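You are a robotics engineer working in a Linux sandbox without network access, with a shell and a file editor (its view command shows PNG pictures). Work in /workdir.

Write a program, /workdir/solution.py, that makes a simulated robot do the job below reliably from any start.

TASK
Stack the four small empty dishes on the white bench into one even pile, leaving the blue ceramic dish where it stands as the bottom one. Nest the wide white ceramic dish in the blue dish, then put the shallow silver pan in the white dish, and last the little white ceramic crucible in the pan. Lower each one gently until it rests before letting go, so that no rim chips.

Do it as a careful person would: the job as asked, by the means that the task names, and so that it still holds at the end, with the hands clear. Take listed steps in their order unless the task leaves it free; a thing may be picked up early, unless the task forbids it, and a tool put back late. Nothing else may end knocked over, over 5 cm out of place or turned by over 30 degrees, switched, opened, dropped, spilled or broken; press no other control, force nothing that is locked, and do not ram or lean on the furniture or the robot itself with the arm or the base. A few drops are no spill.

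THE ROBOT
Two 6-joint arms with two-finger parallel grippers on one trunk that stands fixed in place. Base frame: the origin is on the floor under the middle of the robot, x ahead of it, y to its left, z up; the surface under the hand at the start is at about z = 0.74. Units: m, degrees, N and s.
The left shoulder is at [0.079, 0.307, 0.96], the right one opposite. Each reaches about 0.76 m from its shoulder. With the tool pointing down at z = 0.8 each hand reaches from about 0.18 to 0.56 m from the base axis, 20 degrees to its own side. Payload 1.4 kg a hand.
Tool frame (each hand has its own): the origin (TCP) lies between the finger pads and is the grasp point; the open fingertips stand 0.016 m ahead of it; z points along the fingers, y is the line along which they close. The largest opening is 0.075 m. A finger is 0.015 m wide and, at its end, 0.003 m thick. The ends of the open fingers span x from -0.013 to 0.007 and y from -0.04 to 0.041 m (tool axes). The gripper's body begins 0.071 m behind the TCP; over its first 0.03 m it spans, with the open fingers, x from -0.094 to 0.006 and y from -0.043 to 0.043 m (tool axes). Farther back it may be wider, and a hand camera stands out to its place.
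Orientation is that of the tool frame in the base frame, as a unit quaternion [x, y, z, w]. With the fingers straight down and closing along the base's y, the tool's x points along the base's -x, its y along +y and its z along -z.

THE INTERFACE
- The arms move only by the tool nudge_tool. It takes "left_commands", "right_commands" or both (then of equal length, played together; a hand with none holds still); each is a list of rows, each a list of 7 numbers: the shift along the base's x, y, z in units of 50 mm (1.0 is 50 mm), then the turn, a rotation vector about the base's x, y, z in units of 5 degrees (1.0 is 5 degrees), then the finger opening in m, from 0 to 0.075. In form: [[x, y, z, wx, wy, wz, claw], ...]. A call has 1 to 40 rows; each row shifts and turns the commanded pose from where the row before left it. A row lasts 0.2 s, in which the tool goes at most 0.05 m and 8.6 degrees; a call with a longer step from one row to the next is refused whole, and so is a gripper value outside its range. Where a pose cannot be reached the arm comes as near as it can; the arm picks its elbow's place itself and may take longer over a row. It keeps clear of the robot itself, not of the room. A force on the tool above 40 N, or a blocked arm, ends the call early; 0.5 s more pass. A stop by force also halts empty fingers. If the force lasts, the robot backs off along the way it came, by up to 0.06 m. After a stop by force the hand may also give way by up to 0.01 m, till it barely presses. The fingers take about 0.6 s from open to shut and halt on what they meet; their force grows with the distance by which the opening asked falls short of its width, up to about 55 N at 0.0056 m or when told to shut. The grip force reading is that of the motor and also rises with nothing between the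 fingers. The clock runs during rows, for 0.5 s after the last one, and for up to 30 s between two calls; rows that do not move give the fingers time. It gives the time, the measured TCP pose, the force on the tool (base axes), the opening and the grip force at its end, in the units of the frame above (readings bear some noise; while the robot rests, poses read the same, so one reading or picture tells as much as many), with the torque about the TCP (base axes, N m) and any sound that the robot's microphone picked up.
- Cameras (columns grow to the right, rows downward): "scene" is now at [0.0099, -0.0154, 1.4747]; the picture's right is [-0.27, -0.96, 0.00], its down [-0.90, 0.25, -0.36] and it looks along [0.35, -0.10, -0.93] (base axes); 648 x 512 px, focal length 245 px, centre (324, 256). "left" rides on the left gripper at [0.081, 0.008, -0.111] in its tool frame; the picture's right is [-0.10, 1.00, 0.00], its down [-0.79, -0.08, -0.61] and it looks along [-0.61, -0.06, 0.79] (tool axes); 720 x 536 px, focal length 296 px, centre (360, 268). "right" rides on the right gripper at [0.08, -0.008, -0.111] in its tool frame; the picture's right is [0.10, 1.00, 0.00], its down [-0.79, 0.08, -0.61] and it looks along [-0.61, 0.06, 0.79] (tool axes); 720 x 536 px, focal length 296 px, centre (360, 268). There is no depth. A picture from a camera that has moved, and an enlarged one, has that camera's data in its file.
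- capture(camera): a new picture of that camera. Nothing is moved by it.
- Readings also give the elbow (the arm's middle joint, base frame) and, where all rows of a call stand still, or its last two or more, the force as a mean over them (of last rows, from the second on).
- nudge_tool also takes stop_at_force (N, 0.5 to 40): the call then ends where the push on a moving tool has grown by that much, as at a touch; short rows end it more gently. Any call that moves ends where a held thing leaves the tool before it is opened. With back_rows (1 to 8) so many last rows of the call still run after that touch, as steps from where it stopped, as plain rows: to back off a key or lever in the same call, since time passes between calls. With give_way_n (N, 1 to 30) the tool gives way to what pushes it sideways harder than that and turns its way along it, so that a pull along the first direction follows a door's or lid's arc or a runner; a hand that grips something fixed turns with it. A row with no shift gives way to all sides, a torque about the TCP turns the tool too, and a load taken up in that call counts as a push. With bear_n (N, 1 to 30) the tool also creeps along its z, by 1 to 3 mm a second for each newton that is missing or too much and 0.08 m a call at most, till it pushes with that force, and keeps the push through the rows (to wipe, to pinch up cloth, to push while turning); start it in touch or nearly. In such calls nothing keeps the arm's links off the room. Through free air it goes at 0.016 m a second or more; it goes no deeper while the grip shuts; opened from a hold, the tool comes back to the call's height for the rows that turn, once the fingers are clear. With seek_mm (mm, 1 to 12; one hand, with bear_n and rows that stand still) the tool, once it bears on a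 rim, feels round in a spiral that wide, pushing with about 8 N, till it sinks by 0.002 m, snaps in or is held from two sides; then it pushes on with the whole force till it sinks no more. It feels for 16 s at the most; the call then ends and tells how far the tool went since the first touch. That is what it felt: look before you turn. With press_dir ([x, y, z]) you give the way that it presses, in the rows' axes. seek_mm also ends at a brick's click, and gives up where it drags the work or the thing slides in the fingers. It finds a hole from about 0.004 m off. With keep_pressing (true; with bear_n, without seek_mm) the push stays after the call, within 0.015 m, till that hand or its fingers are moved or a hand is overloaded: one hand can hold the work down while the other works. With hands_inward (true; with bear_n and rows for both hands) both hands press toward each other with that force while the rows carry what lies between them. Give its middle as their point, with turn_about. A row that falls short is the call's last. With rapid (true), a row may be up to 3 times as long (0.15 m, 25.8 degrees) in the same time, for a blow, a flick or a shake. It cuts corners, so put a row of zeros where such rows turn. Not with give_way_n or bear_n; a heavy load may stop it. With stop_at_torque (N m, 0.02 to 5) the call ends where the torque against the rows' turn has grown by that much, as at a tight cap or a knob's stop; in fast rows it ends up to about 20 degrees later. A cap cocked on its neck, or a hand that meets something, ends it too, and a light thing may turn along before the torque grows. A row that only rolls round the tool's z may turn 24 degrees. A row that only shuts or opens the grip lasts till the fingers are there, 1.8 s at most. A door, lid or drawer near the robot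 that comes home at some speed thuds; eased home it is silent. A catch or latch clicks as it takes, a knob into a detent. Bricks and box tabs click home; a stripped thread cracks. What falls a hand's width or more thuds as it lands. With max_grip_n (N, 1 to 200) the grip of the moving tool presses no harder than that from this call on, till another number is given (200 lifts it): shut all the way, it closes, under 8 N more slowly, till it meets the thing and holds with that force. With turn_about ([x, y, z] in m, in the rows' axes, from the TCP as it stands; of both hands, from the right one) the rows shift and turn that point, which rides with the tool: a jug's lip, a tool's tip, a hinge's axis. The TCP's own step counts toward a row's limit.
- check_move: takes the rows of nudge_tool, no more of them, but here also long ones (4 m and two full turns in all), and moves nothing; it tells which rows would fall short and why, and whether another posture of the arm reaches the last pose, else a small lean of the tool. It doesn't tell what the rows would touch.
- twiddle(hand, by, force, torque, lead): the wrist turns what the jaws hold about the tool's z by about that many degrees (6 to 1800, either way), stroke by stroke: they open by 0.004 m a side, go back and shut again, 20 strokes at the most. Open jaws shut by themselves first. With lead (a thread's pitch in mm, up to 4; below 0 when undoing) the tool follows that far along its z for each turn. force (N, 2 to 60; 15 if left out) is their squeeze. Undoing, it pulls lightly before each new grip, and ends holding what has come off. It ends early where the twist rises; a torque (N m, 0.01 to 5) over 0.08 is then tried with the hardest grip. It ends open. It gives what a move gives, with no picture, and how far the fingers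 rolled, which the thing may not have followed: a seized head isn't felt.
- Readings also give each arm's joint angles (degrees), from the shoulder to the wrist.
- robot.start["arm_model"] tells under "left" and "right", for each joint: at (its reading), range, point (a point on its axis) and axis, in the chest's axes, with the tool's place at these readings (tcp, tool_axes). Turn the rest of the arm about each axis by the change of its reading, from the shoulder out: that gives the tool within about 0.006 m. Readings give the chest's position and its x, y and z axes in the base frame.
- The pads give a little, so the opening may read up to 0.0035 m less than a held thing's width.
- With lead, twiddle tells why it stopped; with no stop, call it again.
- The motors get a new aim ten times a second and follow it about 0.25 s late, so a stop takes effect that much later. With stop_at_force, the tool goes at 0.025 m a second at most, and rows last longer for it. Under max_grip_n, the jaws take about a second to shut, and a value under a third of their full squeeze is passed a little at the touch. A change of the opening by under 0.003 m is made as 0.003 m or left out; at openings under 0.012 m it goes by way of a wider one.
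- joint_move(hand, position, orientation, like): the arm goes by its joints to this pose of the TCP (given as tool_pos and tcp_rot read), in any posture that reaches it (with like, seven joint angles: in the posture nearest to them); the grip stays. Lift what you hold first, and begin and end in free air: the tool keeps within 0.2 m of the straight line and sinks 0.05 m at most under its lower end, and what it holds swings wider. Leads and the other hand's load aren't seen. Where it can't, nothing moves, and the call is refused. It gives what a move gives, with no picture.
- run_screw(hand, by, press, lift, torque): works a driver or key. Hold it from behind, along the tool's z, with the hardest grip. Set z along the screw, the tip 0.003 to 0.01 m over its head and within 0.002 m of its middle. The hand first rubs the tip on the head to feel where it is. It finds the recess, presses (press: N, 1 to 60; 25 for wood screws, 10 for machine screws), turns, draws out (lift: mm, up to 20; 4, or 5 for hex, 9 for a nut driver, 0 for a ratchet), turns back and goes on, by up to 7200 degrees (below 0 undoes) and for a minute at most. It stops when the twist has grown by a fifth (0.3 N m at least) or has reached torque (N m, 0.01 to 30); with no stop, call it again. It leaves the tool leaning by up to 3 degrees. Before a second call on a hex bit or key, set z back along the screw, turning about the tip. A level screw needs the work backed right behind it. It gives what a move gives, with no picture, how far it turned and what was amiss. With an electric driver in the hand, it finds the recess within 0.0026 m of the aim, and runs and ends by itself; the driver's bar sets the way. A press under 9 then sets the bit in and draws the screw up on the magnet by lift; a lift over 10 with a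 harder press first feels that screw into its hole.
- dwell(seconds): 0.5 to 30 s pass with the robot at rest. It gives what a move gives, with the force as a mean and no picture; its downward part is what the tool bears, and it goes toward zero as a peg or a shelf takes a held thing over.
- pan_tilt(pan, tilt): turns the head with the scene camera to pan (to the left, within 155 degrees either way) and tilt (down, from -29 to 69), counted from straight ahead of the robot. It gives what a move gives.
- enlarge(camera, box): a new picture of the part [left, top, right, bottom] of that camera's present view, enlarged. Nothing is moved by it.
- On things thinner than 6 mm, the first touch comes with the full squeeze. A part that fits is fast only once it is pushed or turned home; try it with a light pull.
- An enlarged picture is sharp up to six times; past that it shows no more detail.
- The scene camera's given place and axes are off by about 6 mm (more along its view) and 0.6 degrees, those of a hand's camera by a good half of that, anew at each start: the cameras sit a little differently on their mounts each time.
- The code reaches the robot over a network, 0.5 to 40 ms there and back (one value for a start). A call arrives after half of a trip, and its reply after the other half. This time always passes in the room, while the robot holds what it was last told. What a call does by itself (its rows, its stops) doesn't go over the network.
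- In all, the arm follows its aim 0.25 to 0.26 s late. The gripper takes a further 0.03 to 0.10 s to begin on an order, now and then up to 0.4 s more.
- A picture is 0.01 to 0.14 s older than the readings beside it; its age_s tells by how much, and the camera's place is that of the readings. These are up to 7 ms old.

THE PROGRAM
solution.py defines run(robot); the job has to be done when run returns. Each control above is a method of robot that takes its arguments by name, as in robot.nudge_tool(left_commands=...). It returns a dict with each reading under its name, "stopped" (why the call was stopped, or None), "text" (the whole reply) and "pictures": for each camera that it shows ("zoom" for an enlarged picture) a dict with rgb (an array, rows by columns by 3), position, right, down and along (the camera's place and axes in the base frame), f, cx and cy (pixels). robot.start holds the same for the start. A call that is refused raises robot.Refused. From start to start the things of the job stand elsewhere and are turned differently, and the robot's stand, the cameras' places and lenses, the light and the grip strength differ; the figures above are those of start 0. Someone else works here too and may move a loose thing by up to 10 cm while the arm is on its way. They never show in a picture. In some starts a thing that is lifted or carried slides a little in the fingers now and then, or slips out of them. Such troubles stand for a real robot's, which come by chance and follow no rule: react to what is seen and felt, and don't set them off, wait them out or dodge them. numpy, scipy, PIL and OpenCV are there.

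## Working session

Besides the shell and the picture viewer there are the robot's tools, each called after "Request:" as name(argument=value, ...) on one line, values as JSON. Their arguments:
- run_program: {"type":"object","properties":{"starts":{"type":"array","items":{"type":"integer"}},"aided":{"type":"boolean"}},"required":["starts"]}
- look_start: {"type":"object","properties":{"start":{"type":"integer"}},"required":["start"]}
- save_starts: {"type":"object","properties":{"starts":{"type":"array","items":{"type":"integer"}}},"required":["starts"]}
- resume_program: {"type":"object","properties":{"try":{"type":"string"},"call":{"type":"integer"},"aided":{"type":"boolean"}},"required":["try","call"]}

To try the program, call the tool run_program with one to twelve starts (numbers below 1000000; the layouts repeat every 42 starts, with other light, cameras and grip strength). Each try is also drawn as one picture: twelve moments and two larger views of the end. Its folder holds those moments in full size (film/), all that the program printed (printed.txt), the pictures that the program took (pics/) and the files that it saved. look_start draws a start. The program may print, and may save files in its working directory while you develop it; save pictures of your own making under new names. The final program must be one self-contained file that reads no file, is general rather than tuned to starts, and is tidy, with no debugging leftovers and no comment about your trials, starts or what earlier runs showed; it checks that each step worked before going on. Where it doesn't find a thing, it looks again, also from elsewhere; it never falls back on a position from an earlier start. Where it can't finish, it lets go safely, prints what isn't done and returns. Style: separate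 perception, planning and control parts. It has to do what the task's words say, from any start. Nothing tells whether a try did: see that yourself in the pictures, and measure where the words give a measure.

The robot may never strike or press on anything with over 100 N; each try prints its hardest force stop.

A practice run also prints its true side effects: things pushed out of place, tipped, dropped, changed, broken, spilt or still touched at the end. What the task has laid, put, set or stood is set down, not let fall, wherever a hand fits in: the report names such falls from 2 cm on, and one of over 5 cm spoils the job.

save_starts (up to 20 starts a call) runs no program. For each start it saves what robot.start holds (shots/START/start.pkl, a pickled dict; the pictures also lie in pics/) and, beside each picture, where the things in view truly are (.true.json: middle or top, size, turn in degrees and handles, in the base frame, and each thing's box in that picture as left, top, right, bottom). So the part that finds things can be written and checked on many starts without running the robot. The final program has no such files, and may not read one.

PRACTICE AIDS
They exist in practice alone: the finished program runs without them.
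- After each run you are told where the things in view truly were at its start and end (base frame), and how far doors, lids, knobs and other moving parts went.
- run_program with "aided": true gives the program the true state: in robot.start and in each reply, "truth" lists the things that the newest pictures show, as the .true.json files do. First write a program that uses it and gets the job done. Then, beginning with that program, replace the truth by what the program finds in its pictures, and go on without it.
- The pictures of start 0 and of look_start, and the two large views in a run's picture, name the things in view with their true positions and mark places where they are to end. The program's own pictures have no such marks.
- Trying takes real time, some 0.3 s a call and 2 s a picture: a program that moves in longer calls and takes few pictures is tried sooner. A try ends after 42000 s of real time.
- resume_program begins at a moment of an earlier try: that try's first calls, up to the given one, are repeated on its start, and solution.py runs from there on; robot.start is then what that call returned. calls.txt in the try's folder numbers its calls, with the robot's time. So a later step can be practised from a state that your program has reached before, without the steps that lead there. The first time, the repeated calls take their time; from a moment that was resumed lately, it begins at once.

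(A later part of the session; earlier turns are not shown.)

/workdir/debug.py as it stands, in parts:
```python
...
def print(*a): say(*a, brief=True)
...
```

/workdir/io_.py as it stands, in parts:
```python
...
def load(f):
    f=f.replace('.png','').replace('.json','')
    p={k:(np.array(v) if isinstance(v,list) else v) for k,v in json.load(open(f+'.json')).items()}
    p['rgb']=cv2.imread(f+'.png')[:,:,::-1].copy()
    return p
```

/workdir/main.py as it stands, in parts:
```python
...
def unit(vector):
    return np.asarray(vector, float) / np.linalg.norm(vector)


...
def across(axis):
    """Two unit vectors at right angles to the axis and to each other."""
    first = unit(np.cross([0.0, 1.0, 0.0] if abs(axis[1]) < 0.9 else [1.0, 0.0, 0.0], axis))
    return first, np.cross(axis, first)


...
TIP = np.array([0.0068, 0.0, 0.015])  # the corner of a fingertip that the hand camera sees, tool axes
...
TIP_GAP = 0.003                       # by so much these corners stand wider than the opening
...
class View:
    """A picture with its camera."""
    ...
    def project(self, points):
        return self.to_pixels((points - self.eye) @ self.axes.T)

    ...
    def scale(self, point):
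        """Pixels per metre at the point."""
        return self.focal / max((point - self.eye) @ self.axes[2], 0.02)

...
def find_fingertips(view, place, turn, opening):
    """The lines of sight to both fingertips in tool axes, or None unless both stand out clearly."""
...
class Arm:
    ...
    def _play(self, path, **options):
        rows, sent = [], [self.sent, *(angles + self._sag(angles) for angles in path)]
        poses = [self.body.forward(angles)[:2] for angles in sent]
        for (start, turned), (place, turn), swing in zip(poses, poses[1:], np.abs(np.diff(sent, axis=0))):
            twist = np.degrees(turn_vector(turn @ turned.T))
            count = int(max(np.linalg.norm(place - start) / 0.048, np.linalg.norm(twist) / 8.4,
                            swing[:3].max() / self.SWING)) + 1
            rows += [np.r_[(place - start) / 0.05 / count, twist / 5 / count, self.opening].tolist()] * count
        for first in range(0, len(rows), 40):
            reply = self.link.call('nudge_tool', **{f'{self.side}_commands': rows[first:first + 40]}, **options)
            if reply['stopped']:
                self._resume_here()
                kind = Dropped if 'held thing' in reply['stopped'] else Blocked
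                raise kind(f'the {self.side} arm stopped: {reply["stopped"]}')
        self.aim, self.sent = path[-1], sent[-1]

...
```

Request:
run_program(starts=[1012,1013,1014,1015,1016,1017,1018,1019,1020,1021,1022,1023])

```text
start 1012: the program ran to its end; ended at 225 s after 153 calls; force stops 0; side effects: none; picture: runs/043_start1012/film.png
truly, at the start (base frame, m): etching dish middle [0.494, -0.036, 0.755], turned -64.0 degrees; rinsing dish middle [0.58, -0.218, 0.76], turned -174.0 degrees; weighing pan middle [0.524, -0.5, 0.748], turned -172.0 degrees; crucible middle [0.435, 0.142, 0.76], turned 148.0 degrees; upper grip lever middle [0.642, -0.378, 0.922], turned to 0.0 degrees (shut 0.0, open 55.0); upper right grip jaw middle [0.688, -0.295, 0.995], slid to 0.0 (shut 0.0, open 0.003); lower grip lever middle [0.642, -0.181, 0.872], turned to 0.0 degrees (shut 0.0, open 55.0); upper left grip jaw middle [0.688, -0.264, 0.995], slid to 0.0 (shut 0.0, open 0.003); lower right grip jaw middle [0.688, -0.295, 0.859], slid to 0.0 (shut 0.0, open 0.003); lower left grip jaw middle [0.688, -0.264, 0.859], slid to 0.0 (shut 0.0, open 0.003); sanding disc middle [0.685, 0.495, 0.965], turned to 0.0 degrees (shut 0.0, open 360.0); crosshead middle [0.692, -0.285, 1.219], slid to -0.0 (shut 0.0, open 0.28); belt tension lever middle [0.742, 0.305, 0.944], turned to -0.0 degrees (shut 0.0, open 40.0); test speed dial middle [0.558, -0.706, 0.852], turned to 120.0 degrees (shut 0.0, open 240.0)
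truly, at the end (base frame, m): etching dish middle [0.579, -0.219, 0.78], turned -66.0 degrees; rinsing dish middle [0.579, -0.219, 0.76], turned -174.0 degrees; weighing pan middle [0.581, -0.218, 0.776], turned -133.0 degrees; crucible middle [0.58, -0.218, 0.793], turned 136.0 degrees; crosshead down button middle [0.562, -0.693, 0.998], slid to -0.0 (shut 0.0, open 0.004); tensile test button middle [0.562, -0.693, 0.945], slid to -0.0 (shut 0.0, open 0.004); upper grip lever middle [0.642, -0.378, 0.922], turned to 0.0 degrees (shut 0.0, open 55.0)
truly, parts that move: upper grip lever turns from 0 (shut) to 55 (open) degrees: 0 at the start, 0 to 0 on the way, 0 at the end; upper right grip jaw slides from 0 (shut) to 3 (open) mm: 0 at the start, 0 to 0 on the way, 0 at the end; lower grip lever turns from 0 (shut) to 55 (open) degrees: 0 at the start, 0 to 0 on the way, 0 at the end; upper left grip jaw slides from 0 (shut) to 3 (open) mm: 0 at the start, 0 to 0 on the way, 0 at the end; lower right grip jaw slides from 0 (shut) to 3 (open) mm: 0 at the start, 0 to 0 on the way, 0 at the end; lower left grip jaw slides from 0 (shut) to 3 (open) mm: 0 at the start, 0 to 0 on the way, 0 at the end; sanding disc turns from 0 (shut) to 360 (open) degrees: 0 at the start, 0 to 0 on the way, 0 at the end; crosshead slides from 0 (shut) to 280 (open) mm: -0 at the start, -0 to -0 on the way, -0 at the end
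The four dishes are in one even pile.

start 1013: the program ran to its end; ended at 324 s after 203 calls; force stops 0; side effects: none; picture: runs/043_start1013/film.png
truly, at the start (base frame, m): etching dish middle [0.574, 0.094, 0.755], turned 172.0 degrees; rinsing dish middle [0.483, -0.101, 0.76], turned 27.0 degrees; weighing pan middle [0.559, -0.324, 0.748], turned -130.0 degrees; crucible middle [0.446, 0.24, 0.76], turned 62.0 degrees; lower grip lever middle [0.692, -0.281, 0.872], turned to 0.0 degrees (shut 0.0, open 55.0)
truly, at the end (base frame, m): etching dish middle [0.482, -0.101, 0.779], turned 153.0 degrees; rinsing dish middle [0.482, -0.1, 0.76], turned 27.0 degrees; weighing pan middle [0.484, -0.101, 0.775], turned -116.0 degrees; crucible middle [0.482, -0.101, 0.792], turned 51.0 degrees
truly, parts that move: lower grip lever turns from 0 (shut) to 55 (open) degrees: 0 at the start, 0 to 0 on the way, 0 at the end; sanding disc turns from 0 (shut) to 360 (open) degrees: 0 at the start, 0 to 0 on the way, 0 at the end; belt sander power switch turns from 0 (shut) to 24 (open) degrees: -0 at the start, -0 to -0 on the way, -0 at the end; belt tension lever turns from 0 (shut) to 40 (open) degrees: -0 at the start, -0 to -0 on the way, -0 at the end; lower left grip jaw slides from 0 (shut) to 3 (open) mm: 0 at the start, 0 to 0 on the way, 0 at the end; lower right grip jaw slides from 0 (shut) to 3 (open) mm: 0 at the start, 0 to 0 on the way, 0 at the end; upper left grip jaw slides from 0 (shut) to 3 (open) mm: 0 at the start, 0 to 0 on the way, 0 at the end; upper grip lever turns from 0 (shut) to 55 (open) degrees: 0 at the start, 0 to 0 on the way, 0 at the end
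Looking again: the crucible is not where it was.
Looking again: the fingers do not get round the crucible.
The four dishes are in one even pile.

start 1014: the program ran to its end; ended at 295 s after 183 calls; force stops 0; side effects: none; picture: runs/043_start1014/film.png
truly, at the start (base frame, m): etching dish middle [0.464, 0.025, 0.755], turned 86.0 degrees; rinsing dish middle [0.486, -0.178, 0.76], turned -61.0 degrees; weighing pan middle [0.367, -0.367, 0.748], turned 164.0 degrees; crucible middle [0.519, 0.158, 0.76], turned 118.0 degrees; lower grip lever middle [0.592, -0.181, 0.872], turned to 0.0 degrees (shut 0.0, open 55.0); upper left grip jaw middle [0.638, -0.264, 0.995], slid to 0.0 (shut 0.0, open 0.003); lower left grip jaw middle [0.638, -0.264, 0.859], slid to 0.0 (shut 0.0, open 0.003); lower right grip jaw middle [0.638, -0.295, 0.859], slid to 0.0 (shut 0.0, open 0.003); sanding disc middle [0.635, 0.495, 0.965], turned to 0.0 degrees (shut 0.0, open 360.0); belt tension lever middle [0.692, 0.305, 0.944], turned to -0.0 degrees (shut 0.0, open 40.0); crosshead middle [0.642, -0.285, 1.219], slid to -0.0 (shut 0.0, open 0.28)
truly, at the end (base frame, m): etching dish middle [0.486, -0.179, 0.78], turned 71.0 degrees; rinsing dish middle [0.486, -0.179, 0.76], turned -61.0 degrees; weighing pan middle [0.488, -0.178, 0.776], turned 170.0 degrees; crucible middle [0.487, -0.18, 0.793], turned 116.0 degrees; upper grip lever middle [0.592, -0.378, 0.922], turned to 0.0 degrees (shut 0.0, open 55.0); crosshead down button middle [0.512, -0.693, 0.998], slid to -0.0 (shut 0.0, open 0.004); tensile test button middle [0.512, -0.693, 0.945], slid to -0.0 (shut 0.0, open 0.004); test speed dial middle [0.508, -0.706, 0.852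], turned to 120.0 degrees (shut 0.0, open 240.0); sanding disc middle [0.635, 0.495, 0.965], turned to 0.0 degrees (shut 0.0, open 360.0); upper right grip jaw middle [0.638, -0.295, 0.995], slid to 0.0 (shut 0.0, open 0.003)
truly, parts that move: lower grip lever turns from 0 (shut) to 55 (open) degrees: 0 at the start, 0 to 0 on the way, 0 at the end; upper left grip jaw slides from 0 (shut) to 3 (open) mm: 0 at the start, 0 to 0 on the way, 0 at the end; lower left grip jaw slides from 0 (shut) to 3 (open) mm: 0 at the start, 0 to 0 on the way, 0 at the end; lower right grip jaw slides from 0 (shut) to 3 (open) mm: 0 at the start, 0 to 0 on the way, 0 at the end; sanding disc turns from 0 (shut) to 360 (open) degrees: 0 at the start, 0 to 0 on the way, 0 at the end; belt tension lever turns from 0 (shut) to 40 (open) degrees: -0 at the start, -0 to -0 on the way, -0 at the end; crosshead slides from 0 (shut) to 280 (open) mm: -0 at the start, -0 to -0 on the way, -0 at the end; upper grip lever turns from 0 (shut) to 55 (open) degrees: 0 at the start, 0 to 0 on the way, 0 at the end
Looking again: the crucible is not where it was.
The four dishes are in one even pile.

start 1015: the program ran to its end; ended at 440 s after 275 calls; force stops 0; side effects: none; picture: runs/043_start1015/film.png
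truly, at the start (base frame, m): etching dish middle [0.543, 0.028, 0.755], turned 170.0 degrees; rinsing dish middle [0.553, -0.147, 0.76], turned -154.0 degrees; weighing pan middle [0.42, -0.301, 0.748], turned 36.0 degrees; crucible middle [0.566, 0.23, 0.76], turned -91.0 degrees; lower grip lever middle [0.642, -0.231, 0.872], turned to 0.0 degrees (shut 0.0, open 55.0); sanding disc middle [0.685, 0.445, 0.965], turned to 0.0 degrees (shut 0.0, open 360.0); upper left grip jaw middle [0.688, -0.314, 0.995], slid to 0.0 (shut 0.0, open 0.003); upper right grip jaw middle [0.688, -0.345, 0.995], slid to 0.0 (shut 0.0, open 0.003); upper grip lever middle [0.642, -0.428, 0.922], turned to 0.0 degrees (shut 0.0, open 55.0)
truly, at the end (base frame, m): etching dish middle [0.551, -0.148, 0.78], turned 160.0 degrees; rinsing dish middle [0.551, -0.148, 0.76], turned -153.0 degrees; weighing pan middle [0.553, -0.148, 0.777], turned 66.0 degrees; crucible middle [0.554, -0.147, 0.793], turned -127.0 degrees; upper grip lever middle [0.642, -0.428, 0.922], turned to 0.0 degrees (shut 0.0, open 55.0)
truly, parts that move: lower grip lever turns from 0 (shut) to 55 (open) degrees: 0 at the start, 0 to 0 on the way, 0 at the end; sanding disc turns from 0 (shut) to 360 (open) degrees: 0 at the start, 0 to 0 on the way, 0 at the end; upper left grip jaw slides from 0 (shut) to 3 (open) mm: 0 at the start, 0 to 0 on the way, 0 at the end; upper right grip jaw slides from 0 (shut) to 3 (open) mm: 0 at the start, 0 to 0 on the way, 0 at the end; upper grip lever turns from 0 (shut) to 55 (open) degrees: 0 at the start, 0 to 0 on the way, 0 at the end; lower left grip jaw slides from 0 (shut) to 3 (open) mm: 0 at the start, 0 to 0 on the way, 0 at the end; lower right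 grip jaw slides from 0 (shut) to 3 (open) mm: 0 at the start, 0 to 0 on the way, 0 at the end; crosshead slides from 0 (shut) to 280 (open) mm: -0 at the start, -0 to -0 on the way, -0 at the end
Looking again: the white dish does not go down into its seat.
Looking again: the crucible is not where it was.
The four dishes are in one even pile.

start 1016: the program ran to its end; ended at 234 s after 153 calls; force stops 0; side effects: none; picture: runs/043_start1016/film.png
truly, at the start (base frame, m): etching dish middle [0.544, -0.044, 0.755], turned -9.0 degrees; rinsing dish middle [0.586, -0.269, 0.76], turned 87.0 degrees; weighing pan middle [0.489, -0.516, 0.748], turned -143.0 degrees; crucible middle [0.444, 0.117, 0.76], turned -107.0 degrees; lower grip lever middle [0.692, -0.281, 0.872], turned to 0.0 degrees (shut 0.0, open 55.0); upper grip lever middle [0.692, -0.478, 0.922], turned to 0.0 degrees (shut 0.0, open 55.0); sanding disc middle [0.735, 0.395, 0.965], turned to 0.0 degrees (shut 0.0, open 360.0); upper left grip jaw middle [0.738, -0.364, 0.995], slid to 0.0 (shut 0.0, open 0.003); upper right grip jaw middle [0.738, -0.395, 0.995], slid to 0.0 (shut 0.0, open 0.003); lower left grip jaw middle [0.738, -0.364, 0.859], slid to 0.0 (shut 0.0, open 0.003); lower right grip jaw middle [0.738, -0.395, 0.859], slid to 0.0 (shut 0.0, open 0.003)
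truly, at the end (base frame, m): etching dish middle [0.587, -0.269, 0.781], turned -34.0 degrees; rinsing dish middle [0.586, -0.269, 0.76], turned 88.0 degrees; weighing pan middle [0.589, -0.269, 0.777], turned -122.0 degrees; crucible middle [0.588, -0.268, 0.794], turned -125.0 degrees
truly, parts that move: lower grip lever turns from 0 (shut) to 55 (open) degrees: 0 at the start, 0 to 0 on the way, 0 at the end; upper grip lever turns from 0 (shut) to 55 (open) degrees: 0 at the start, 0 to 0 on the way, 0 at the end; sanding disc turns from 0 (shut) to 360 (open) degrees: 0 at the start, 0 to 0 on the way, 0 at the end; upper left grip jaw slides from 0 (shut) to 3 (open) mm: 0 at the start, 0 to 0 on the way, 0 at the end; upper right grip jaw slides from 0 (shut) to 3 (open) mm: 0 at the start, 0 to 0 on the way, 0 at the end; lower left grip jaw slides from 0 (shut) to 3 (open) mm: 0 at the start, 0 to 0 on the way, 0 at the end; lower right grip jaw slides from 0 (shut) to 3 (open) mm: 0 at the start, 0 to 0 on the way, 0 at the end; belt tension lever turns from 0 (shut) to 40 (open) degrees: -0 at the start, -0 to -0 on the way, -0 at the end
Looking again: the pan is not where it was.
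The four dishes are in one even pile.

start 1017: the program ran to its end; ended at 289 s after 186 calls; force stops 0; side effects: none; picture: runs/043_start1017/film.png
truly, at the start (base frame, m): etching dish middle [0.59, 0.082, 0.755], turned 112.0 degrees; rinsing dish middle [0.496, -0.131, 0.76], turned -81.0 degrees; weighing pan middle [0.569, -0.342, 0.748], turned -56.0 degrees; crucible middle [0.454, 0.269, 0.76], turned 113.0 degrees; lower grip lever middle [0.692, -0.231, 0.872], turned to 0.0 degrees (shut 0.0, open 55.0)
truly, at the end (base frame, m): etching dish middle [0.495, -0.131, 0.779], turned 77.0 degrees; rinsing dish middle [0.495, -0.131, 0.76], turned -81.0 degrees; weighing pan middle [0.497, -0.13, 0.775], turned -43.0 degrees; crucible middle [0.497, -0.132, 0.792], turned 76.0 degrees
truly, parts that move: lower grip lever turns from 0 (shut) to 55 (open) degrees: 0 at the start, 0 to 0 on the way, 0 at the end; sanding disc turns from 0 (shut) to 360 (open) degrees: 0 at the start, 0 to 0 on the way, 0 at the end; belt sander power switch turns from 0 (shut) to 24 (open) degrees: -0 at the start, -0 to -0 on the way, -0 at the end; belt tension lever turns from 0 (shut) to 40 (open) degrees: -0 at the start, -0 to -0 on the way, -0 at the end; lower left grip jaw slides from 0 (shut) to 3 (open) mm: 0 at the start, 0 to 0 on the way, 0 at the end; upper grip lever turns from 0 (shut) to 55 (open) degrees: 0 at the start, 0 to 0 on the way, 0 at the end; lower right grip jaw slides from 0 (shut) to 3 (open) mm: 0 at the start, 0 to 0 on the way, 0 at the end; upper right grip jaw slides from 0 (shut) to 3 (open) mm: 0 at the start, 0 to 0 on the way, 0 at the end
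The four dishes are in one even pile.

start 1018: the program ran to its end; ended at 275 s after 179 calls; force stops 0; side effects: none; picture: runs/043_start1018/film.png
truly, at the start (base frame, m): etching dish middle [0.495, -0.037, 0.755], turned 4.0 degrees; rinsing dish middle [0.521, -0.249, 0.76], turned -87.0 degrees; weighing pan middle [0.451, -0.429, 0.748], turned -66.0 degrees; crucible middle [0.465, 0.102, 0.76], turned -62.0 degrees; lower grip lever middle [0.642, -0.231, 0.872], turned to 0.0 degrees (shut 0.0, open 55.0); sanding disc middle [0.685, 0.445, 0.965], turned to 0.0 degrees (shut 0.0, open 360.0); upper grip lever middle [0.642, -0.428, 0.922], turned to 0.0 degrees (shut 0.0, open 55.0); upper left grip jaw middle [0.688, -0.314, 0.995], slid to 0.0 (shut 0.0, open 0.003); upper right grip jaw middle [0.688, -0.345, 0.995], slid to 0.0 (shut 0.0, open 0.003); lower left grip jaw middle [0.688, -0.314, 0.859], slid to 0.0 (shut 0.0, open 0.003); lower right grip jaw middle [0.688, -0.345, 0.859], slid to 0.0 (shut 0.0, open 0.003)
truly, at the end (base frame, m): etching dish middle [0.521, -0.249, 0.778], turned -10.0 degrees; rinsing dish middle [0.521, -0.249, 0.76], turned -87.0 degrees; weighing pan middle [0.523, -0.249, 0.775], turned -56.0 degrees; crucible middle [0.523, -0.248, 0.791], turned -99.0 degrees; upper grip lever middle [0.642, -0.428, 0.922], turned to 0.0 degrees (shut 0.0, open 55.0)
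truly, parts that move: lower grip lever turns from 0 (shut) to 55 (open) degrees: 0 at the start, 0 to 0 on the way, 0 at the end; sanding disc turns from 0 (shut) to 360 (open) degrees: 0 at the start, 0 to 0 on the way, 0 at the end; upper grip lever turns from 0 (shut) to 55 (open) degrees: 0 at the start, 0 to 0 on the way, 0 at the end; upper left grip jaw slides from 0 (shut) to 3 (open) mm: 0 at the start, 0 to 0 on the way, 0 at the end; upper right grip jaw slides from 0 (shut) to 3 (open) mm: 0 at the start, 0 to 0 on the way, 0 at the end; lower left grip jaw slides from 0 (shut) to 3 (open) mm: 0 at the start, 0 to 0 on the way, 0 at the end; lower right grip jaw slides from 0 (shut) to 3 (open) mm: 0 at the start, 0 to 0 on the way, 0 at the end; test speed dial turns from 0 (shut) to 240 (open) degrees: 120 at the start, 120 to 120 on the way, 120 at the end
Looking again: the right arm stopped: stopped in row 8 (right hand): the held thing left the tool; the commanded pose is now the measured one.
Looking again: the pan is not where it was.
The four dishes are in one even pile.

start 1019: the program ran to its end; ended at 229 s after 153 calls; force stops 0; side effects: none; picture: runs/043_start1019/film.png
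truly, at the start (base frame, m): etching dish middle [0.554, 0.094, 0.755], turned -36.0 degrees; rinsing dish middle [0.485, -0.122, 0.76], turned 14.0 degrees; weighing pan middle [0.558, -0.305, 0.748], turned -87.0 degrees; crucible middle [0.535, 0.296, 0.76], turned 131.0 degrees; lower grip lever middle [0.642, -0.231, 0.872], turned to 0.0 degrees (shut 0.0, open 55.0); sanding disc middle [0.685, 0.445, 0.965], turned to 0.0 degrees (shut 0.0, open 360.0); upper left grip jaw middle [0.688, -0.314, 0.995], slid to 0.0 (shut 0.0, open 0.003); upper right grip jaw middle [0.688, -0.345, 0.995], slid to 0.0 (shut 0.0, open 0.003); upper grip lever middle [0.642, -0.428, 0.922], turned to 0.0 degrees (shut 0.0, open 55.0)
truly, at the end (base frame, m): etching dish middle [0.485, -0.124, 0.78], turned -70.0 degrees; rinsing dish middle [0.484, -0.123, 0.76], turned 12.0 degrees; weighing pan middle [0.486, -0.124, 0.776], turned -64.0 degrees; crucible middle [0.486, -0.124, 0.793], turned 94.0 degrees
truly, parts that move: lower grip lever turns from 0 (shut) to 55 (open) degrees: 0 at the start, 0 to 0 on the way, 0 at the end; sanding disc turns from 0 (shut) to 360 (open) degrees: 0 at the start, 0 to 0 on the way, 0 at the end; upper left grip jaw slides from 0 (shut) to 3 (open) mm: 0 at the start, 0 to 0 on the way, 0 at the end; upper right grip jaw slides from 0 (shut) to 3 (open) mm: 0 at the start, 0 to 0 on the way, 0 at the end; upper grip lever turns from 0 (shut) to 55 (open) degrees: 0 at the start, 0 to 0 on the way, 0 at the end; belt tension lever turns from 0 (shut) to 40 (open) degrees: -0 at the start, -0 to -0 on the way, -0 at the end; belt sander power switch turns from 0 (shut) to 24 (open) degrees: -0 at the start, -0 to -0 on the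 way, -0 at the end; lower left grip jaw slides from 0 (shut) to 3 (open) mm: 0 at the start, 0 to 0 on the way, 0 at the end
The four dishes are in one even pile.

start 1020: the program ran to its end; ended at 290 s after 190 calls; force stops 0; side effects: none; picture: runs/043_start1020/film.png
truly, at the start (base frame, m): etching dish middle [0.533, -0.018, 0.755], turned -25.0 degrees; rinsing dish middle [0.435, -0.263, 0.76], turned -75.0 degrees; weighing pan middle [0.433, -0.461, 0.748], turned -57.0 degrees; crucible middle [0.494, 0.22, 0.76], turned -39.0 degrees; upper grip lever middle [0.642, -0.378, 0.922], turned to 0.0 degrees (shut 0.0, open 55.0); sanding disc middle [0.685, 0.495, 0.965], turned to 0.0 degrees (shut 0.0, open 360.0); upper right grip jaw middle [0.688, -0.295, 0.995], slid to 0.0 (shut 0.0, open 0.003); upper left grip jaw middle [0.688, -0.264, 0.995], slid to 0.0 (shut 0.0, open 0.003); lower grip lever middle [0.642, -0.181, 0.872], turned to 0.0 degrees (shut 0.0, open 55.0); lower right grip jaw middle [0.688, -0.295, 0.859], slid to 0.0 (shut 0.0, open 0.003); lower left grip jaw middle [0.688, -0.264, 0.859], slid to 0.0 (shut 0.0, open 0.003); belt tension lever middle [0.742, 0.305, 0.944], turned to -0.0 degrees (shut 0.0, open 40.0)
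truly, at the end (base frame, m): etching dish middle [0.435, -0.263, 0.778], turned -50.0 degrees; rinsing dish middle [0.435, -0.263, 0.76], turned -75.0 degrees; weighing pan middle [0.438, -0.264, 0.774], turned -39.0 degrees; crucible middle [0.438, -0.264, 0.791], turned -68.0 degrees; crosshead down button middle [0.562, -0.693, 0.998], slid to -0.0 (shut 0.0, open 0.004); crosshead up button middle [0.562, -0.693, 1.04], slid to -0.0 (shut 0.0, open 0.004); tensile test button middle [0.562, -0.693, 0.945], slid to -0.0 (shut 0.0, open 0.004)
truly, parts that move: upper grip lever turns from 0 (shut) to 55 (open) degrees: 0 at the start, 0 to 0 on the way, 0 at the end; sanding disc turns from 0 (shut) to 360 (open) degrees: 0 at the start, 0 to 0 on the way, 0 at the end; upper right grip jaw slides from 0 (shut) to 3 (open) mm: 0 at the start, 0 to 0 on the way, 0 at the end; upper left grip jaw slides from 0 (shut) to 3 (open) mm: 0 at the start, 0 to 0 on the way, 0 at the end; lower grip lever turns from 0 (shut) to 55 (open) degrees: 0 at the start, 0 to 0 on the way, 0 at the end; lower right grip jaw slides from 0 (shut) to 3 (open) mm: 0 at the start, 0 to 0 on the way, 0 at the end; lower left grip jaw slides from 0 (shut) to 3 (open) mm: 0 at the start, 0 to 0 on the way, 0 at the end; belt tension lever turns from 0 (shut) to 40 (open) degrees: -0 at the start, -0 to -0 on the way, -0 at the end
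Looking again: the crucible is not where it was.
The four dishes are in one even pile.

start 1021: the program ran to its end; ended at 265 s after 170 calls; force stops 0; side effects: none; picture: runs/043_start1021/film.png
truly, at the start (base frame, m): etching dish middle [0.548, -0.074, 0.755], turned -170.0 degrees; rinsing dish middle [0.56, -0.272, 0.76], turned -121.0 degrees; weighing pan middle [0.541, -0.504, 0.748], turned 79.0 degrees; crucible middle [0.575, 0.116, 0.76], turned 166.0 degrees; lower grip lever middle [0.642, -0.231, 0.872], turned to 0.0 degrees (shut 0.0, open 55.0); sanding disc middle [0.685, 0.445, 0.965], turned to 0.0 degrees (shut 0.0, open 360.0); upper grip lever middle [0.642, -0.428, 0.922], turned to 0.0 degrees (shut 0.0, open 55.0); upper left grip jaw middle [0.688, -0.314, 0.995], slid to 0.0 (shut 0.0, open 0.003); upper right grip jaw middle [0.688, -0.345, 0.995], slid to 0.0 (shut 0.0, open 0.003); lower left grip jaw middle [0.688, -0.314, 0.859], slid to 0.0 (shut 0.0, open 0.003); lower right grip jaw middle [0.688, -0.345, 0.859], slid to 0.0 (shut 0.0, open 0.003); belt tension lever middle [0.742, 0.255, 0.944], turned to -0.0 degrees (shut 0.0, open 40.0)
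truly, at the end (base frame, m): etching dish middle [0.56, -0.272, 0.779], turned 164.0 degrees; rinsing dish middle [0.56, -0.272, 0.76], turned -121.0 degrees; weighing pan middle [0.562, -0.272, 0.775], turned 81.0 degrees; crucible middle [0.56, -0.273, 0.792], turned 160.0 degrees; upper grip lever middle [0.642, -0.428, 0.922], turned to 0.0 degrees (shut 0.0, open 55.0)
truly, parts that move: lower grip lever turns from 0 (shut) to 55 (open) degrees: 0 at the start, 0 to 0 on the way, 0 at the end; sanding disc turns from 0 (shut) to 360 (open) degrees: 0 at the start, 0 to 0 on the way, 0 at the end; upper grip lever turns from 0 (shut) to 55 (open) degrees: 0 at the start, 0 to 0 on the way, 0 at the end; upper left grip jaw slides from 0 (shut) to 3 (open) mm: 0 at the start, 0 to 0 on the way, 0 at the end; upper right grip jaw slides from 0 (shut) to 3 (open) mm: 0 at the start, 0 to 0 on the way, 0 at the end; lower left grip jaw slides from 0 (shut) to 3 (open) mm: 0 at the start, 0 to 0 on the way, 0 at the end; lower right grip jaw slides from 0 (shut) to 3 (open) mm: 0 at the start, 0 to 0 on the way, 0 at the end; belt tension lever turns from 0 (shut) to 40 (open) degrees: -0 at the start, -0 to -0 on the way, -0 at the end
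The four dishes are in one even pile.

start 1022: the program ran to its end; ended at 1296 s after 747 calls; force stops 0; side effects: none; picture: runs/043_start1022/film.png
truly, at the start (base frame, m): etching dish middle [0.461, 0.237, 0.755], turned 17.0 degrees; rinsing dish middle [0.552, 0.035, 0.76], turned 164.0 degrees; weighing pan middle [0.54, -0.151, 0.748], turned 45.0 degrees; crucible middle [0.484, 0.414, 0.76], turned -90.0 degrees; lower grip lever middle [0.642, -0.181, 0.872], turned to 0.0 degrees (shut 0.0, open 55.0); belt tension lever middle [0.742, 0.305, 0.944], turned to -0.0 degrees (shut 0.0, open 40.0)
truly, at the end (base frame, m): etching dish middle [0.552, 0.034, 0.781], turned -10.0 degrees; rinsing dish middle [0.551, 0.034, 0.76], turned 163.0 degrees; weighing pan middle [0.553, 0.033, 0.777], turned 68.0 degrees; crucible middle [0.553, 0.034, 0.794], turned -91.0 degrees; crosshead down button middle [0.562, -0.693, 0.998], slid to -0.0 (shut 0.0, open 0.004); tensile test button middle [0.562, -0.693, 0.945], slid to -0.0 (shut 0.0, open 0.004)
truly, parts that move: lower grip lever turns from 0 (shut) to 55 (open) degrees: 0 at the start, 0 to 0 on the way, 0 at the end; belt tension lever turns from 0 (shut) to 40 (open) degrees: -0 at the start, -0 to -0 on the way, -0 at the end; crosshead down button slides from 0 (shut) to 4 (open) mm: -0 at the start, -0 to -0 on the way, -0 at the end; tensile test button slides from 0 (shut) to 4 (open) mm: -0 at the start, -0 to -0 on the way, -0 at the end; belt sander power switch turns from 0 (shut) to 24 (open) degrees: -0 at the start, -0 to -0 on the way, -0 at the end; sanding disc turns from 0 (shut) to 360 (open) degrees: 0 at the start, 0 to 0 on the way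, 0 at the end; lower left grip jaw slides from 0 (shut) to 3 (open) mm: 0 at the start, 0 to 0 on the way, 0 at the end; lower right grip jaw slides from 0 (shut) to 3 (open) mm: 0 at the start, 0 to 0 on the way, 0 at the end
Looking again: the pan is not in the fingers.
Looking again: the pan is not in the fingers.
Looking again: the pan does not come to rest.
Looking again: the pan is not in the fingers.
Looking again: the pan does not come to rest.
Looking again: the pan is not in the fingers.
Looking again: the pan does not come to rest.
Looking again: the pan is not in the fingers.
Looking again: the pan does not come to rest.
Looking again: the pan is not in the fingers.
Looking again: the pan does not come to rest.
Looking again: the pan is not in the fingers.
The four dishes are in one even pile.

start 1023: the program ran to its end; ended at 301 s after 184 calls; force stops 0; side effects: none; picture: runs/043_start1023/film.png
truly, at the start (base frame, m): etching dish middle [0.507, -0.066, 0.755], turned 65.0 degrees; rinsing dish middle [0.557, -0.248, 0.76], turned 159.0 degrees; weighing pan middle [0.49, -0.443, 0.748], turned -156.0 degrees; crucible middle [0.478, 0.104, 0.76], turned -77.0 degrees; sanding disc middle [0.685, 0.445, 0.965], turned to 0.0 degrees (shut 0.0, open 360.0); lower grip lever middle [0.642, -0.231, 0.872], turned to 0.0 degrees (shut 0.0, open 55.0); upper grip lever middle [0.642, -0.428, 0.922], turned to 0.0 degrees (shut 0.0, open 55.0); upper left grip jaw middle [0.688, -0.314, 0.995], slid to 0.0 (shut 0.0, open 0.003); upper right grip jaw middle [0.688, -0.345, 0.995], slid to 0.0 (shut 0.0, open 0.003)
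truly, at the end (base frame, m): etching dish middle [0.557, -0.249, 0.78], turned 76.0 degrees; rinsing dish middle [0.557, -0.249, 0.76], turned 158.0 degrees; weighing pan middle [0.558, -0.248, 0.776], turned -148.0 degrees; crucible middle [0.557, -0.249, 0.793], turned -112.0 degrees
truly, parts that move: sanding disc turns from 0 (shut) to 360 (open) degrees: 0 at the start, 0 to 0 on the way, 0 at the end; lower grip lever turns from 0 (shut) to 55 (open) degrees: 0 at the start, 0 to 0 on the way, 0 at the end; upper grip lever turns from 0 (shut) to 55 (open) degrees: 0 at the start, 0 to 0 on the way, 0 at the end; upper left grip jaw slides from 0 (shut) to 3 (open) mm: 0 at the start, 0 to 0 on the way, 0 at the end; upper right grip jaw slides from 0 (shut) to 3 (open) mm: 0 at the start, 0 to 0 on the way, 0 at the end; lower left grip jaw slides from 0 (shut) to 3 (open) mm: 0 at the start, 0 to 0 on the way, 0 at the end; lower right grip jaw slides from 0 (shut) to 3 (open) mm: 0 at the start, 0 to 0 on the way, 0 at the end; crosshead slides from 0 (shut) to 280 (open) mm: -0 at the start, -0 to -0 on the way, -0 at the end
Looking again: the right arm stopped: stopped in row 11 (right hand): the held thing left the tool; the commanded pose is now the measured one.
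Looking again: the right arm stopped: stopped in row 4 (right hand): the held thing left the tool; the commanded pose is now the measured one.
The four dishes are in one even pile.
```

View /workdir/runs/043_start1022/film.png

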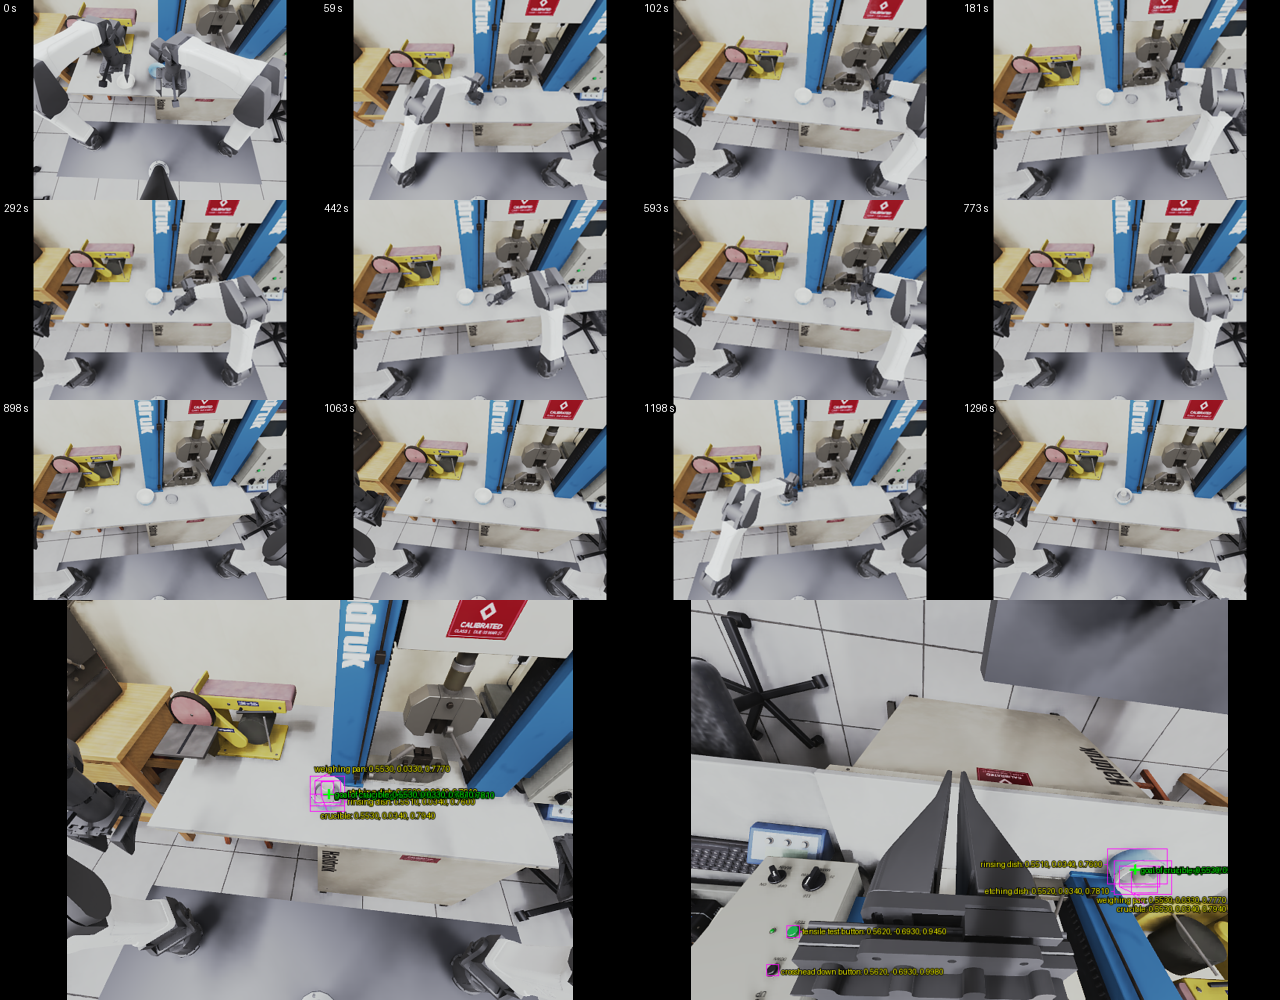

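```bash
cd /workdir && cat mont.py | head -30; ls runs/043_start1022 runs/043_start1022/pics | grep -v json | tr '\n' ' ' | cut -c1-1800; echo; awk '{print $1,$4}' runs/043_start1022/calls.txt | sed -n 50,190p | sed 's/nudge_tool/n/; s/enlarge/E/' | tr '\n' ' '
```

```text
import sys,cv2,numpy as np
def mont(files,cols,out,scale=1.0):
    ims=[cv2.imread(f) if isinstance(f,str) else f for f in files]
    h=max(i.shape[0] for i in ims); w=max(i.shape[1] for i in ims)
    rows=(len(ims)+cols-1)//cols
    M=np.zeros((rows*h,cols*w,3),np.uint8)
    for k,i in enumerate(ims):
        M[k//cols*h:k//cols*h+i.shape[0],k%cols*w:k%cols*w+i.shape[1]]=i
    if scale!=1: M=cv2.resize(M,None,fx=scale,fy=scale,interpolation=cv2.INTER_AREA if scale<1 else cv2.INTER_CUBIC)
    cv2.imwrite(out,M)
if __name__=='__main__':
    mont(sys.argv[4:],int(sys.argv[2]),sys.argv[1],float(sys.argv[3]))
runs/043_start1022: calls.txt film film.png pics printed.txt solution.py  runs/043_start1022/pics: 000_left.png 000_right.png 000_scene.png 005_scene.png 006_zoom.png 007_zoom.png 008_zoom.png 012_zoom.png 014_zoom.png 017_zoom.png 019_zoom.png 021_zoom.png 026_zoom.png 029_zoom.png 031_zoom.png 036_zoom.png 039_zoom.png 043_zoom.png 046_zoom.png 053_zoom.png 062_scene.png 063_zoom.png 064_zoom.png 065_zoom.png 069_zoom.png 071_zoom.png 075_zoom.png 077_zoom.png 081_zoom.png 083_zoom.png 086_zoom.png 089_zoom.png 091_zoom.png 096_zoom.png 099_zoom.png 107_scene.png 108_zoom.png 109_zoom.png 110_zoom.png 111_zoom.png 115_zoom.png 117_zoom.png 120_zoom.png 123_zoom.png 126_zoom.png 128_zoom.png 131_zoom.png 133_zoom.png 135_zoom.png 139_zoom.png 142_zoom.png 150_scene.png 151_zoom.png 152_zoom.png 153_zoom.png 154_zoom.png 158_zoom.png 160_zoom.png 163_zoom.png 165_zoom.png 169_zoom.png 171_zoom.png 173_zoom.png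 176_zoom.png 179_zoom.png 183_zoom.png 209_scene.png 210_zoom.png 211_zoom.png 212_zoom.png 216_zoom.png 218_zoom.png 221_zoom.png 223_zoom.png 226_zoom.png 229_zoom.png 231_zoom.png 234_zoom.png 236_zoom.png 240_zoom.png 243_zoom.png 250_scene.png 251_zoom.png 252_zoom.png 253_zoom.png 254_zoom.png 257_zoom.png 259_zoom.png 263_zoom.png 265_zoom.png 268_zoom.png 270_zoom.png 272_zoom.png 276_zoom.png 279_zoom.png 283_zoom.png 308_scene.png 309_zoom.png 310_zoom.png 311_zoom.png 314_zoom.png 316_zoom.png 319_zoom.png 322_zoom.png 325_zoom.png 327_zoom.png 329_zoom.png 331_zoom.png 334_zoom.png 338_zoom.png 341_zoom.png 348_scene.png 349_zoom.png 350_zoom.png 351_zoom.png 352_zoom.png 355_zoom.png 357_zoom.png 360_zoom.png 362_zoom.png 366_zoom.png 368_zoom.png 370_zoom.png 372_zoom.png 375_zoom.png 379_zoom.png 404_scene.png 405_zoom.png 406_zoom.png 407_zoom.png 

50 n 51 pan_tilt 52 capture 53 E 54 E 55 E 56 n 57 n 58 E 59 n 60 E 61 n 62 n 63 E 64 n 65 E 66 n 67 n 68 E 69 n 70 E 71 n 72 E 73 n 74 n 75 E 76 n 77 E 78 n 79 n 80 n 81 E 82 n 83 E 84 n 85 n 86 n 87 n 88 n 89 pan_tilt 90 capture 91 E 92 E 93 E 94 E 95 n 96 n 97 E 98 n 99 E 100 n 101 n 102 E 103 n 104 E 105 n 106 n 107 E 108 n 109 E 110 n 111 E 112 n 113 E 114 n 115 E 116 n 117 n 118 n 119 E 120 n 121 E 122 n 123 n 124 n 125 n 126 n 127 pan_tilt 128 capture 129 E 130 E 131 E 132 E 133 n 134 n 135 E 136 n 137 E 138 n 139 n 140 E 141 n 142 E 143 n 144 n 145 E 146 n 147 E 148 n 149 E 150 n 151 n 152 E 153 n 154 E 155 n 156 n 157 n 158 E 159 n 160 n 161 n 162 n 163 n 164 n 165 n 166 n 167 n 168 n 169 n 170 n 171 n 172 n 173 n 174 n 175 n 176 n 177 n 178 n 179 n 180 n 181 pan_tilt 182 capture 183 E 184 E 185 E 186 n 187 n 188 E 189 n 190 E 
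```

```bash
cd /workdir && P=runs/043_start1022/pics && python3 mont.py v/m.png 4 0.5 $P/069_zoom.png $P/071_zoom.png $P/075_zoom.png $P/077_zoom.png $P/081_zoom.png $P/083_zoom.png $P/086_zoom.png $P/089_zoom.png $P/091_zoom.png $P/096_zoom.png $P/099_zoom.png $P/183_zoom.png; python3 -c "
import cv2; print(cv2.imread('v/m.png').shape)"; cat $P/096_zoom.json
```

```text
(804, 1440, 3)
{"position": [0.47, -0.2473, 0.9005], "right": [-0.9517, -0.0789, -0.2965], "down": [-0.2461, 0.7736, 0.5839], "along": [0.1832, 0.6288, -0.7557], "f": 660.0, "cx": 517.5, "cy": 402.0, "age_s": 0.029}
```

View /workdir/v/m.png

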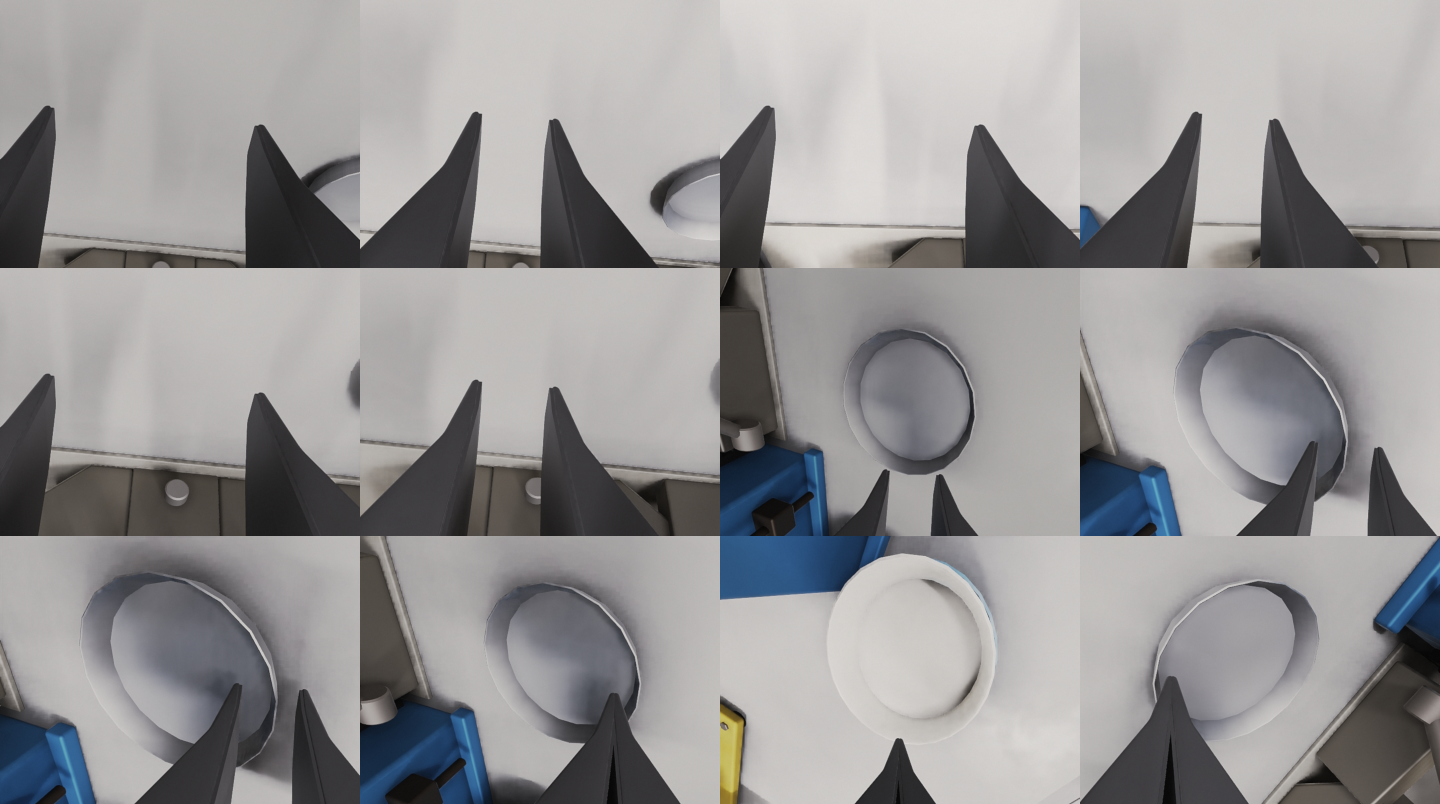

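Request:
save_starts(starts=[1022])

```text
shots/1022: start.pkl, pics/000_scene.true.json, pics/000_right.true.json, pics/000_left.true.json
```

```bash
cd /workdir && cat > t42.py <<'EOF'
import pickle,json,sys
from main import *
np.set_printoptions(precision=1,suppress=True)
def pic(p):
    j=json.load(open(p+'.json')); j['rgb']=cv2.imread(p+'.png')[:,:,::-1]; return j
st=pickle.load(open('shots/1022/start.pkl','rb'))
side='right'
place=np.array(st[side+'_tool_pos']); turn=Rotation.from_quat(st[side+'_tcp_rot']).as_matrix()
lens=View(st['pictures'][side]); eye=(lens.eye-place)@turn; axes=lens.axes@turn
print('eye',eye*1000, st[side+'_width'])
for pair in (('069','071'),('075','077'),('081','083'),('115','117')):
    S=[]
    for n,op in zip(pair,(0.06,0.02)):
        v=View(pic(f'runs/043_start1022/pics/{n}_zoom'))
        R=v.axes.T@axes; P=v.eye-R@eye
        r=find_fingertips(v,P,R,op); print(n,None if r is None else 'ok', [v.project(P+R@(TIP+[0,s*(op+TIP_GAP)/2,0])) for s in (-1,1)], v.scale(P+R@TIP)*1e-3)
        if r is not None: S.append((op,r))
    if S:
        rows, values = [[0, 0, 0, 0.1]], [0.1 * TIP_GAP]
        for opening, rays in S:
            for s, ray in zip((-1, 1), rays):
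                for normal in across(unit(ray)):
                    rows.append([*normal, -s * normal[1] / 2]); values.append(normal @ (TIP + [0, s * opening / 2, 0]))
        sol=np.linalg.lstsq(rows, values, rcond=None)[0]; print('  eye change',(sol[:3]-eye)*1000,np.linalg.norm(sol[:3]-eye)*1000,'gap',sol[3]*1000,'res',np.round((np.array(rows)@sol-values)*1000,2))
EOF
python3 t42.py; grep -h ' calibrate ' runs/0{34,39,40,41,42}*/log.txt | python3 -c "
import sys,re,numpy as np
R=[];f=0
for l in sys.stdin:
    if 'False' in l: f+=1; continue
    R.append([float(x) for x in re.findall(r'\[([^\]]*)\]',l)[1].split()])
R=np.array(R);print(len(R),f,R.mean(0),R.std(0),np.sort(np.linalg.norm(R,axis=1))[-12:])"
```

```text
eye [  80.6   -7.8 -110.9] 0.075
069 ok [array([131.5, 218.4]), array([518.2, 251.3])] 6.169325811833687
071 ok [array([256.4, 229. ]), array([397.6, 241. ])] 6.169325811833691
  eye change [-6.4  3.2 10.2] 12.447231141037124 gap 3.252893640024442 res [ 0.   0.1 -0.  -0.2 -0.   0.1  0.  -0.   0. ]
075 ok [array([131.5, 218.4]), array([518.2, 251.3])] 6.169325811833691
077 ok [array([256.4, 229. ]), array([397.6, 241. ])] 6.169325811833687
  eye change [-6.4  3.1 10.1] 12.32946231730728 gap 3.275889776482451 res [ 0.   0.1 -0.  -0.1 -0.   0.1  0.  -0.1  0. ]
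081 ok [array([131.5, 218.4]), array([518.2, 251.3])] 6.169325811833688
083 ok [array([256.4, 229. ]), array([397.6, 241. ])] 6.169325811833697
  eye change [-6.4  3.2 10.1] 12.392009173041584 gap 3.251915856267974 res [ 0.   0.1 -0.  -0.1 -0.   0.1  0.  -0.1  0. ]
115 ok [array([131.5, 218.4]), array([518.2, 251.3])] 6.169325811833697
117 ok [array([256.4, 229. ]), array([397.6, 241. ])] 6.16932581183369
  eye change [-6.4  3.1 10.1] 12.392861065622496 gap 2.899298767944714 res [-0.   0.1 -0.  -0.1 -0.   0.1  0.  -0.   0. ]
80 3 [0.32375 0.095   0.40375] [3.08797036 1.98783173 3.86705456] [ 7.16309989  7.45519953  7.51398696  7.57099729  7.81344994  8.4314886
  8.52936105  9.27200086  9.6150923  10.07323185 10.68363234 11.54729406]
```

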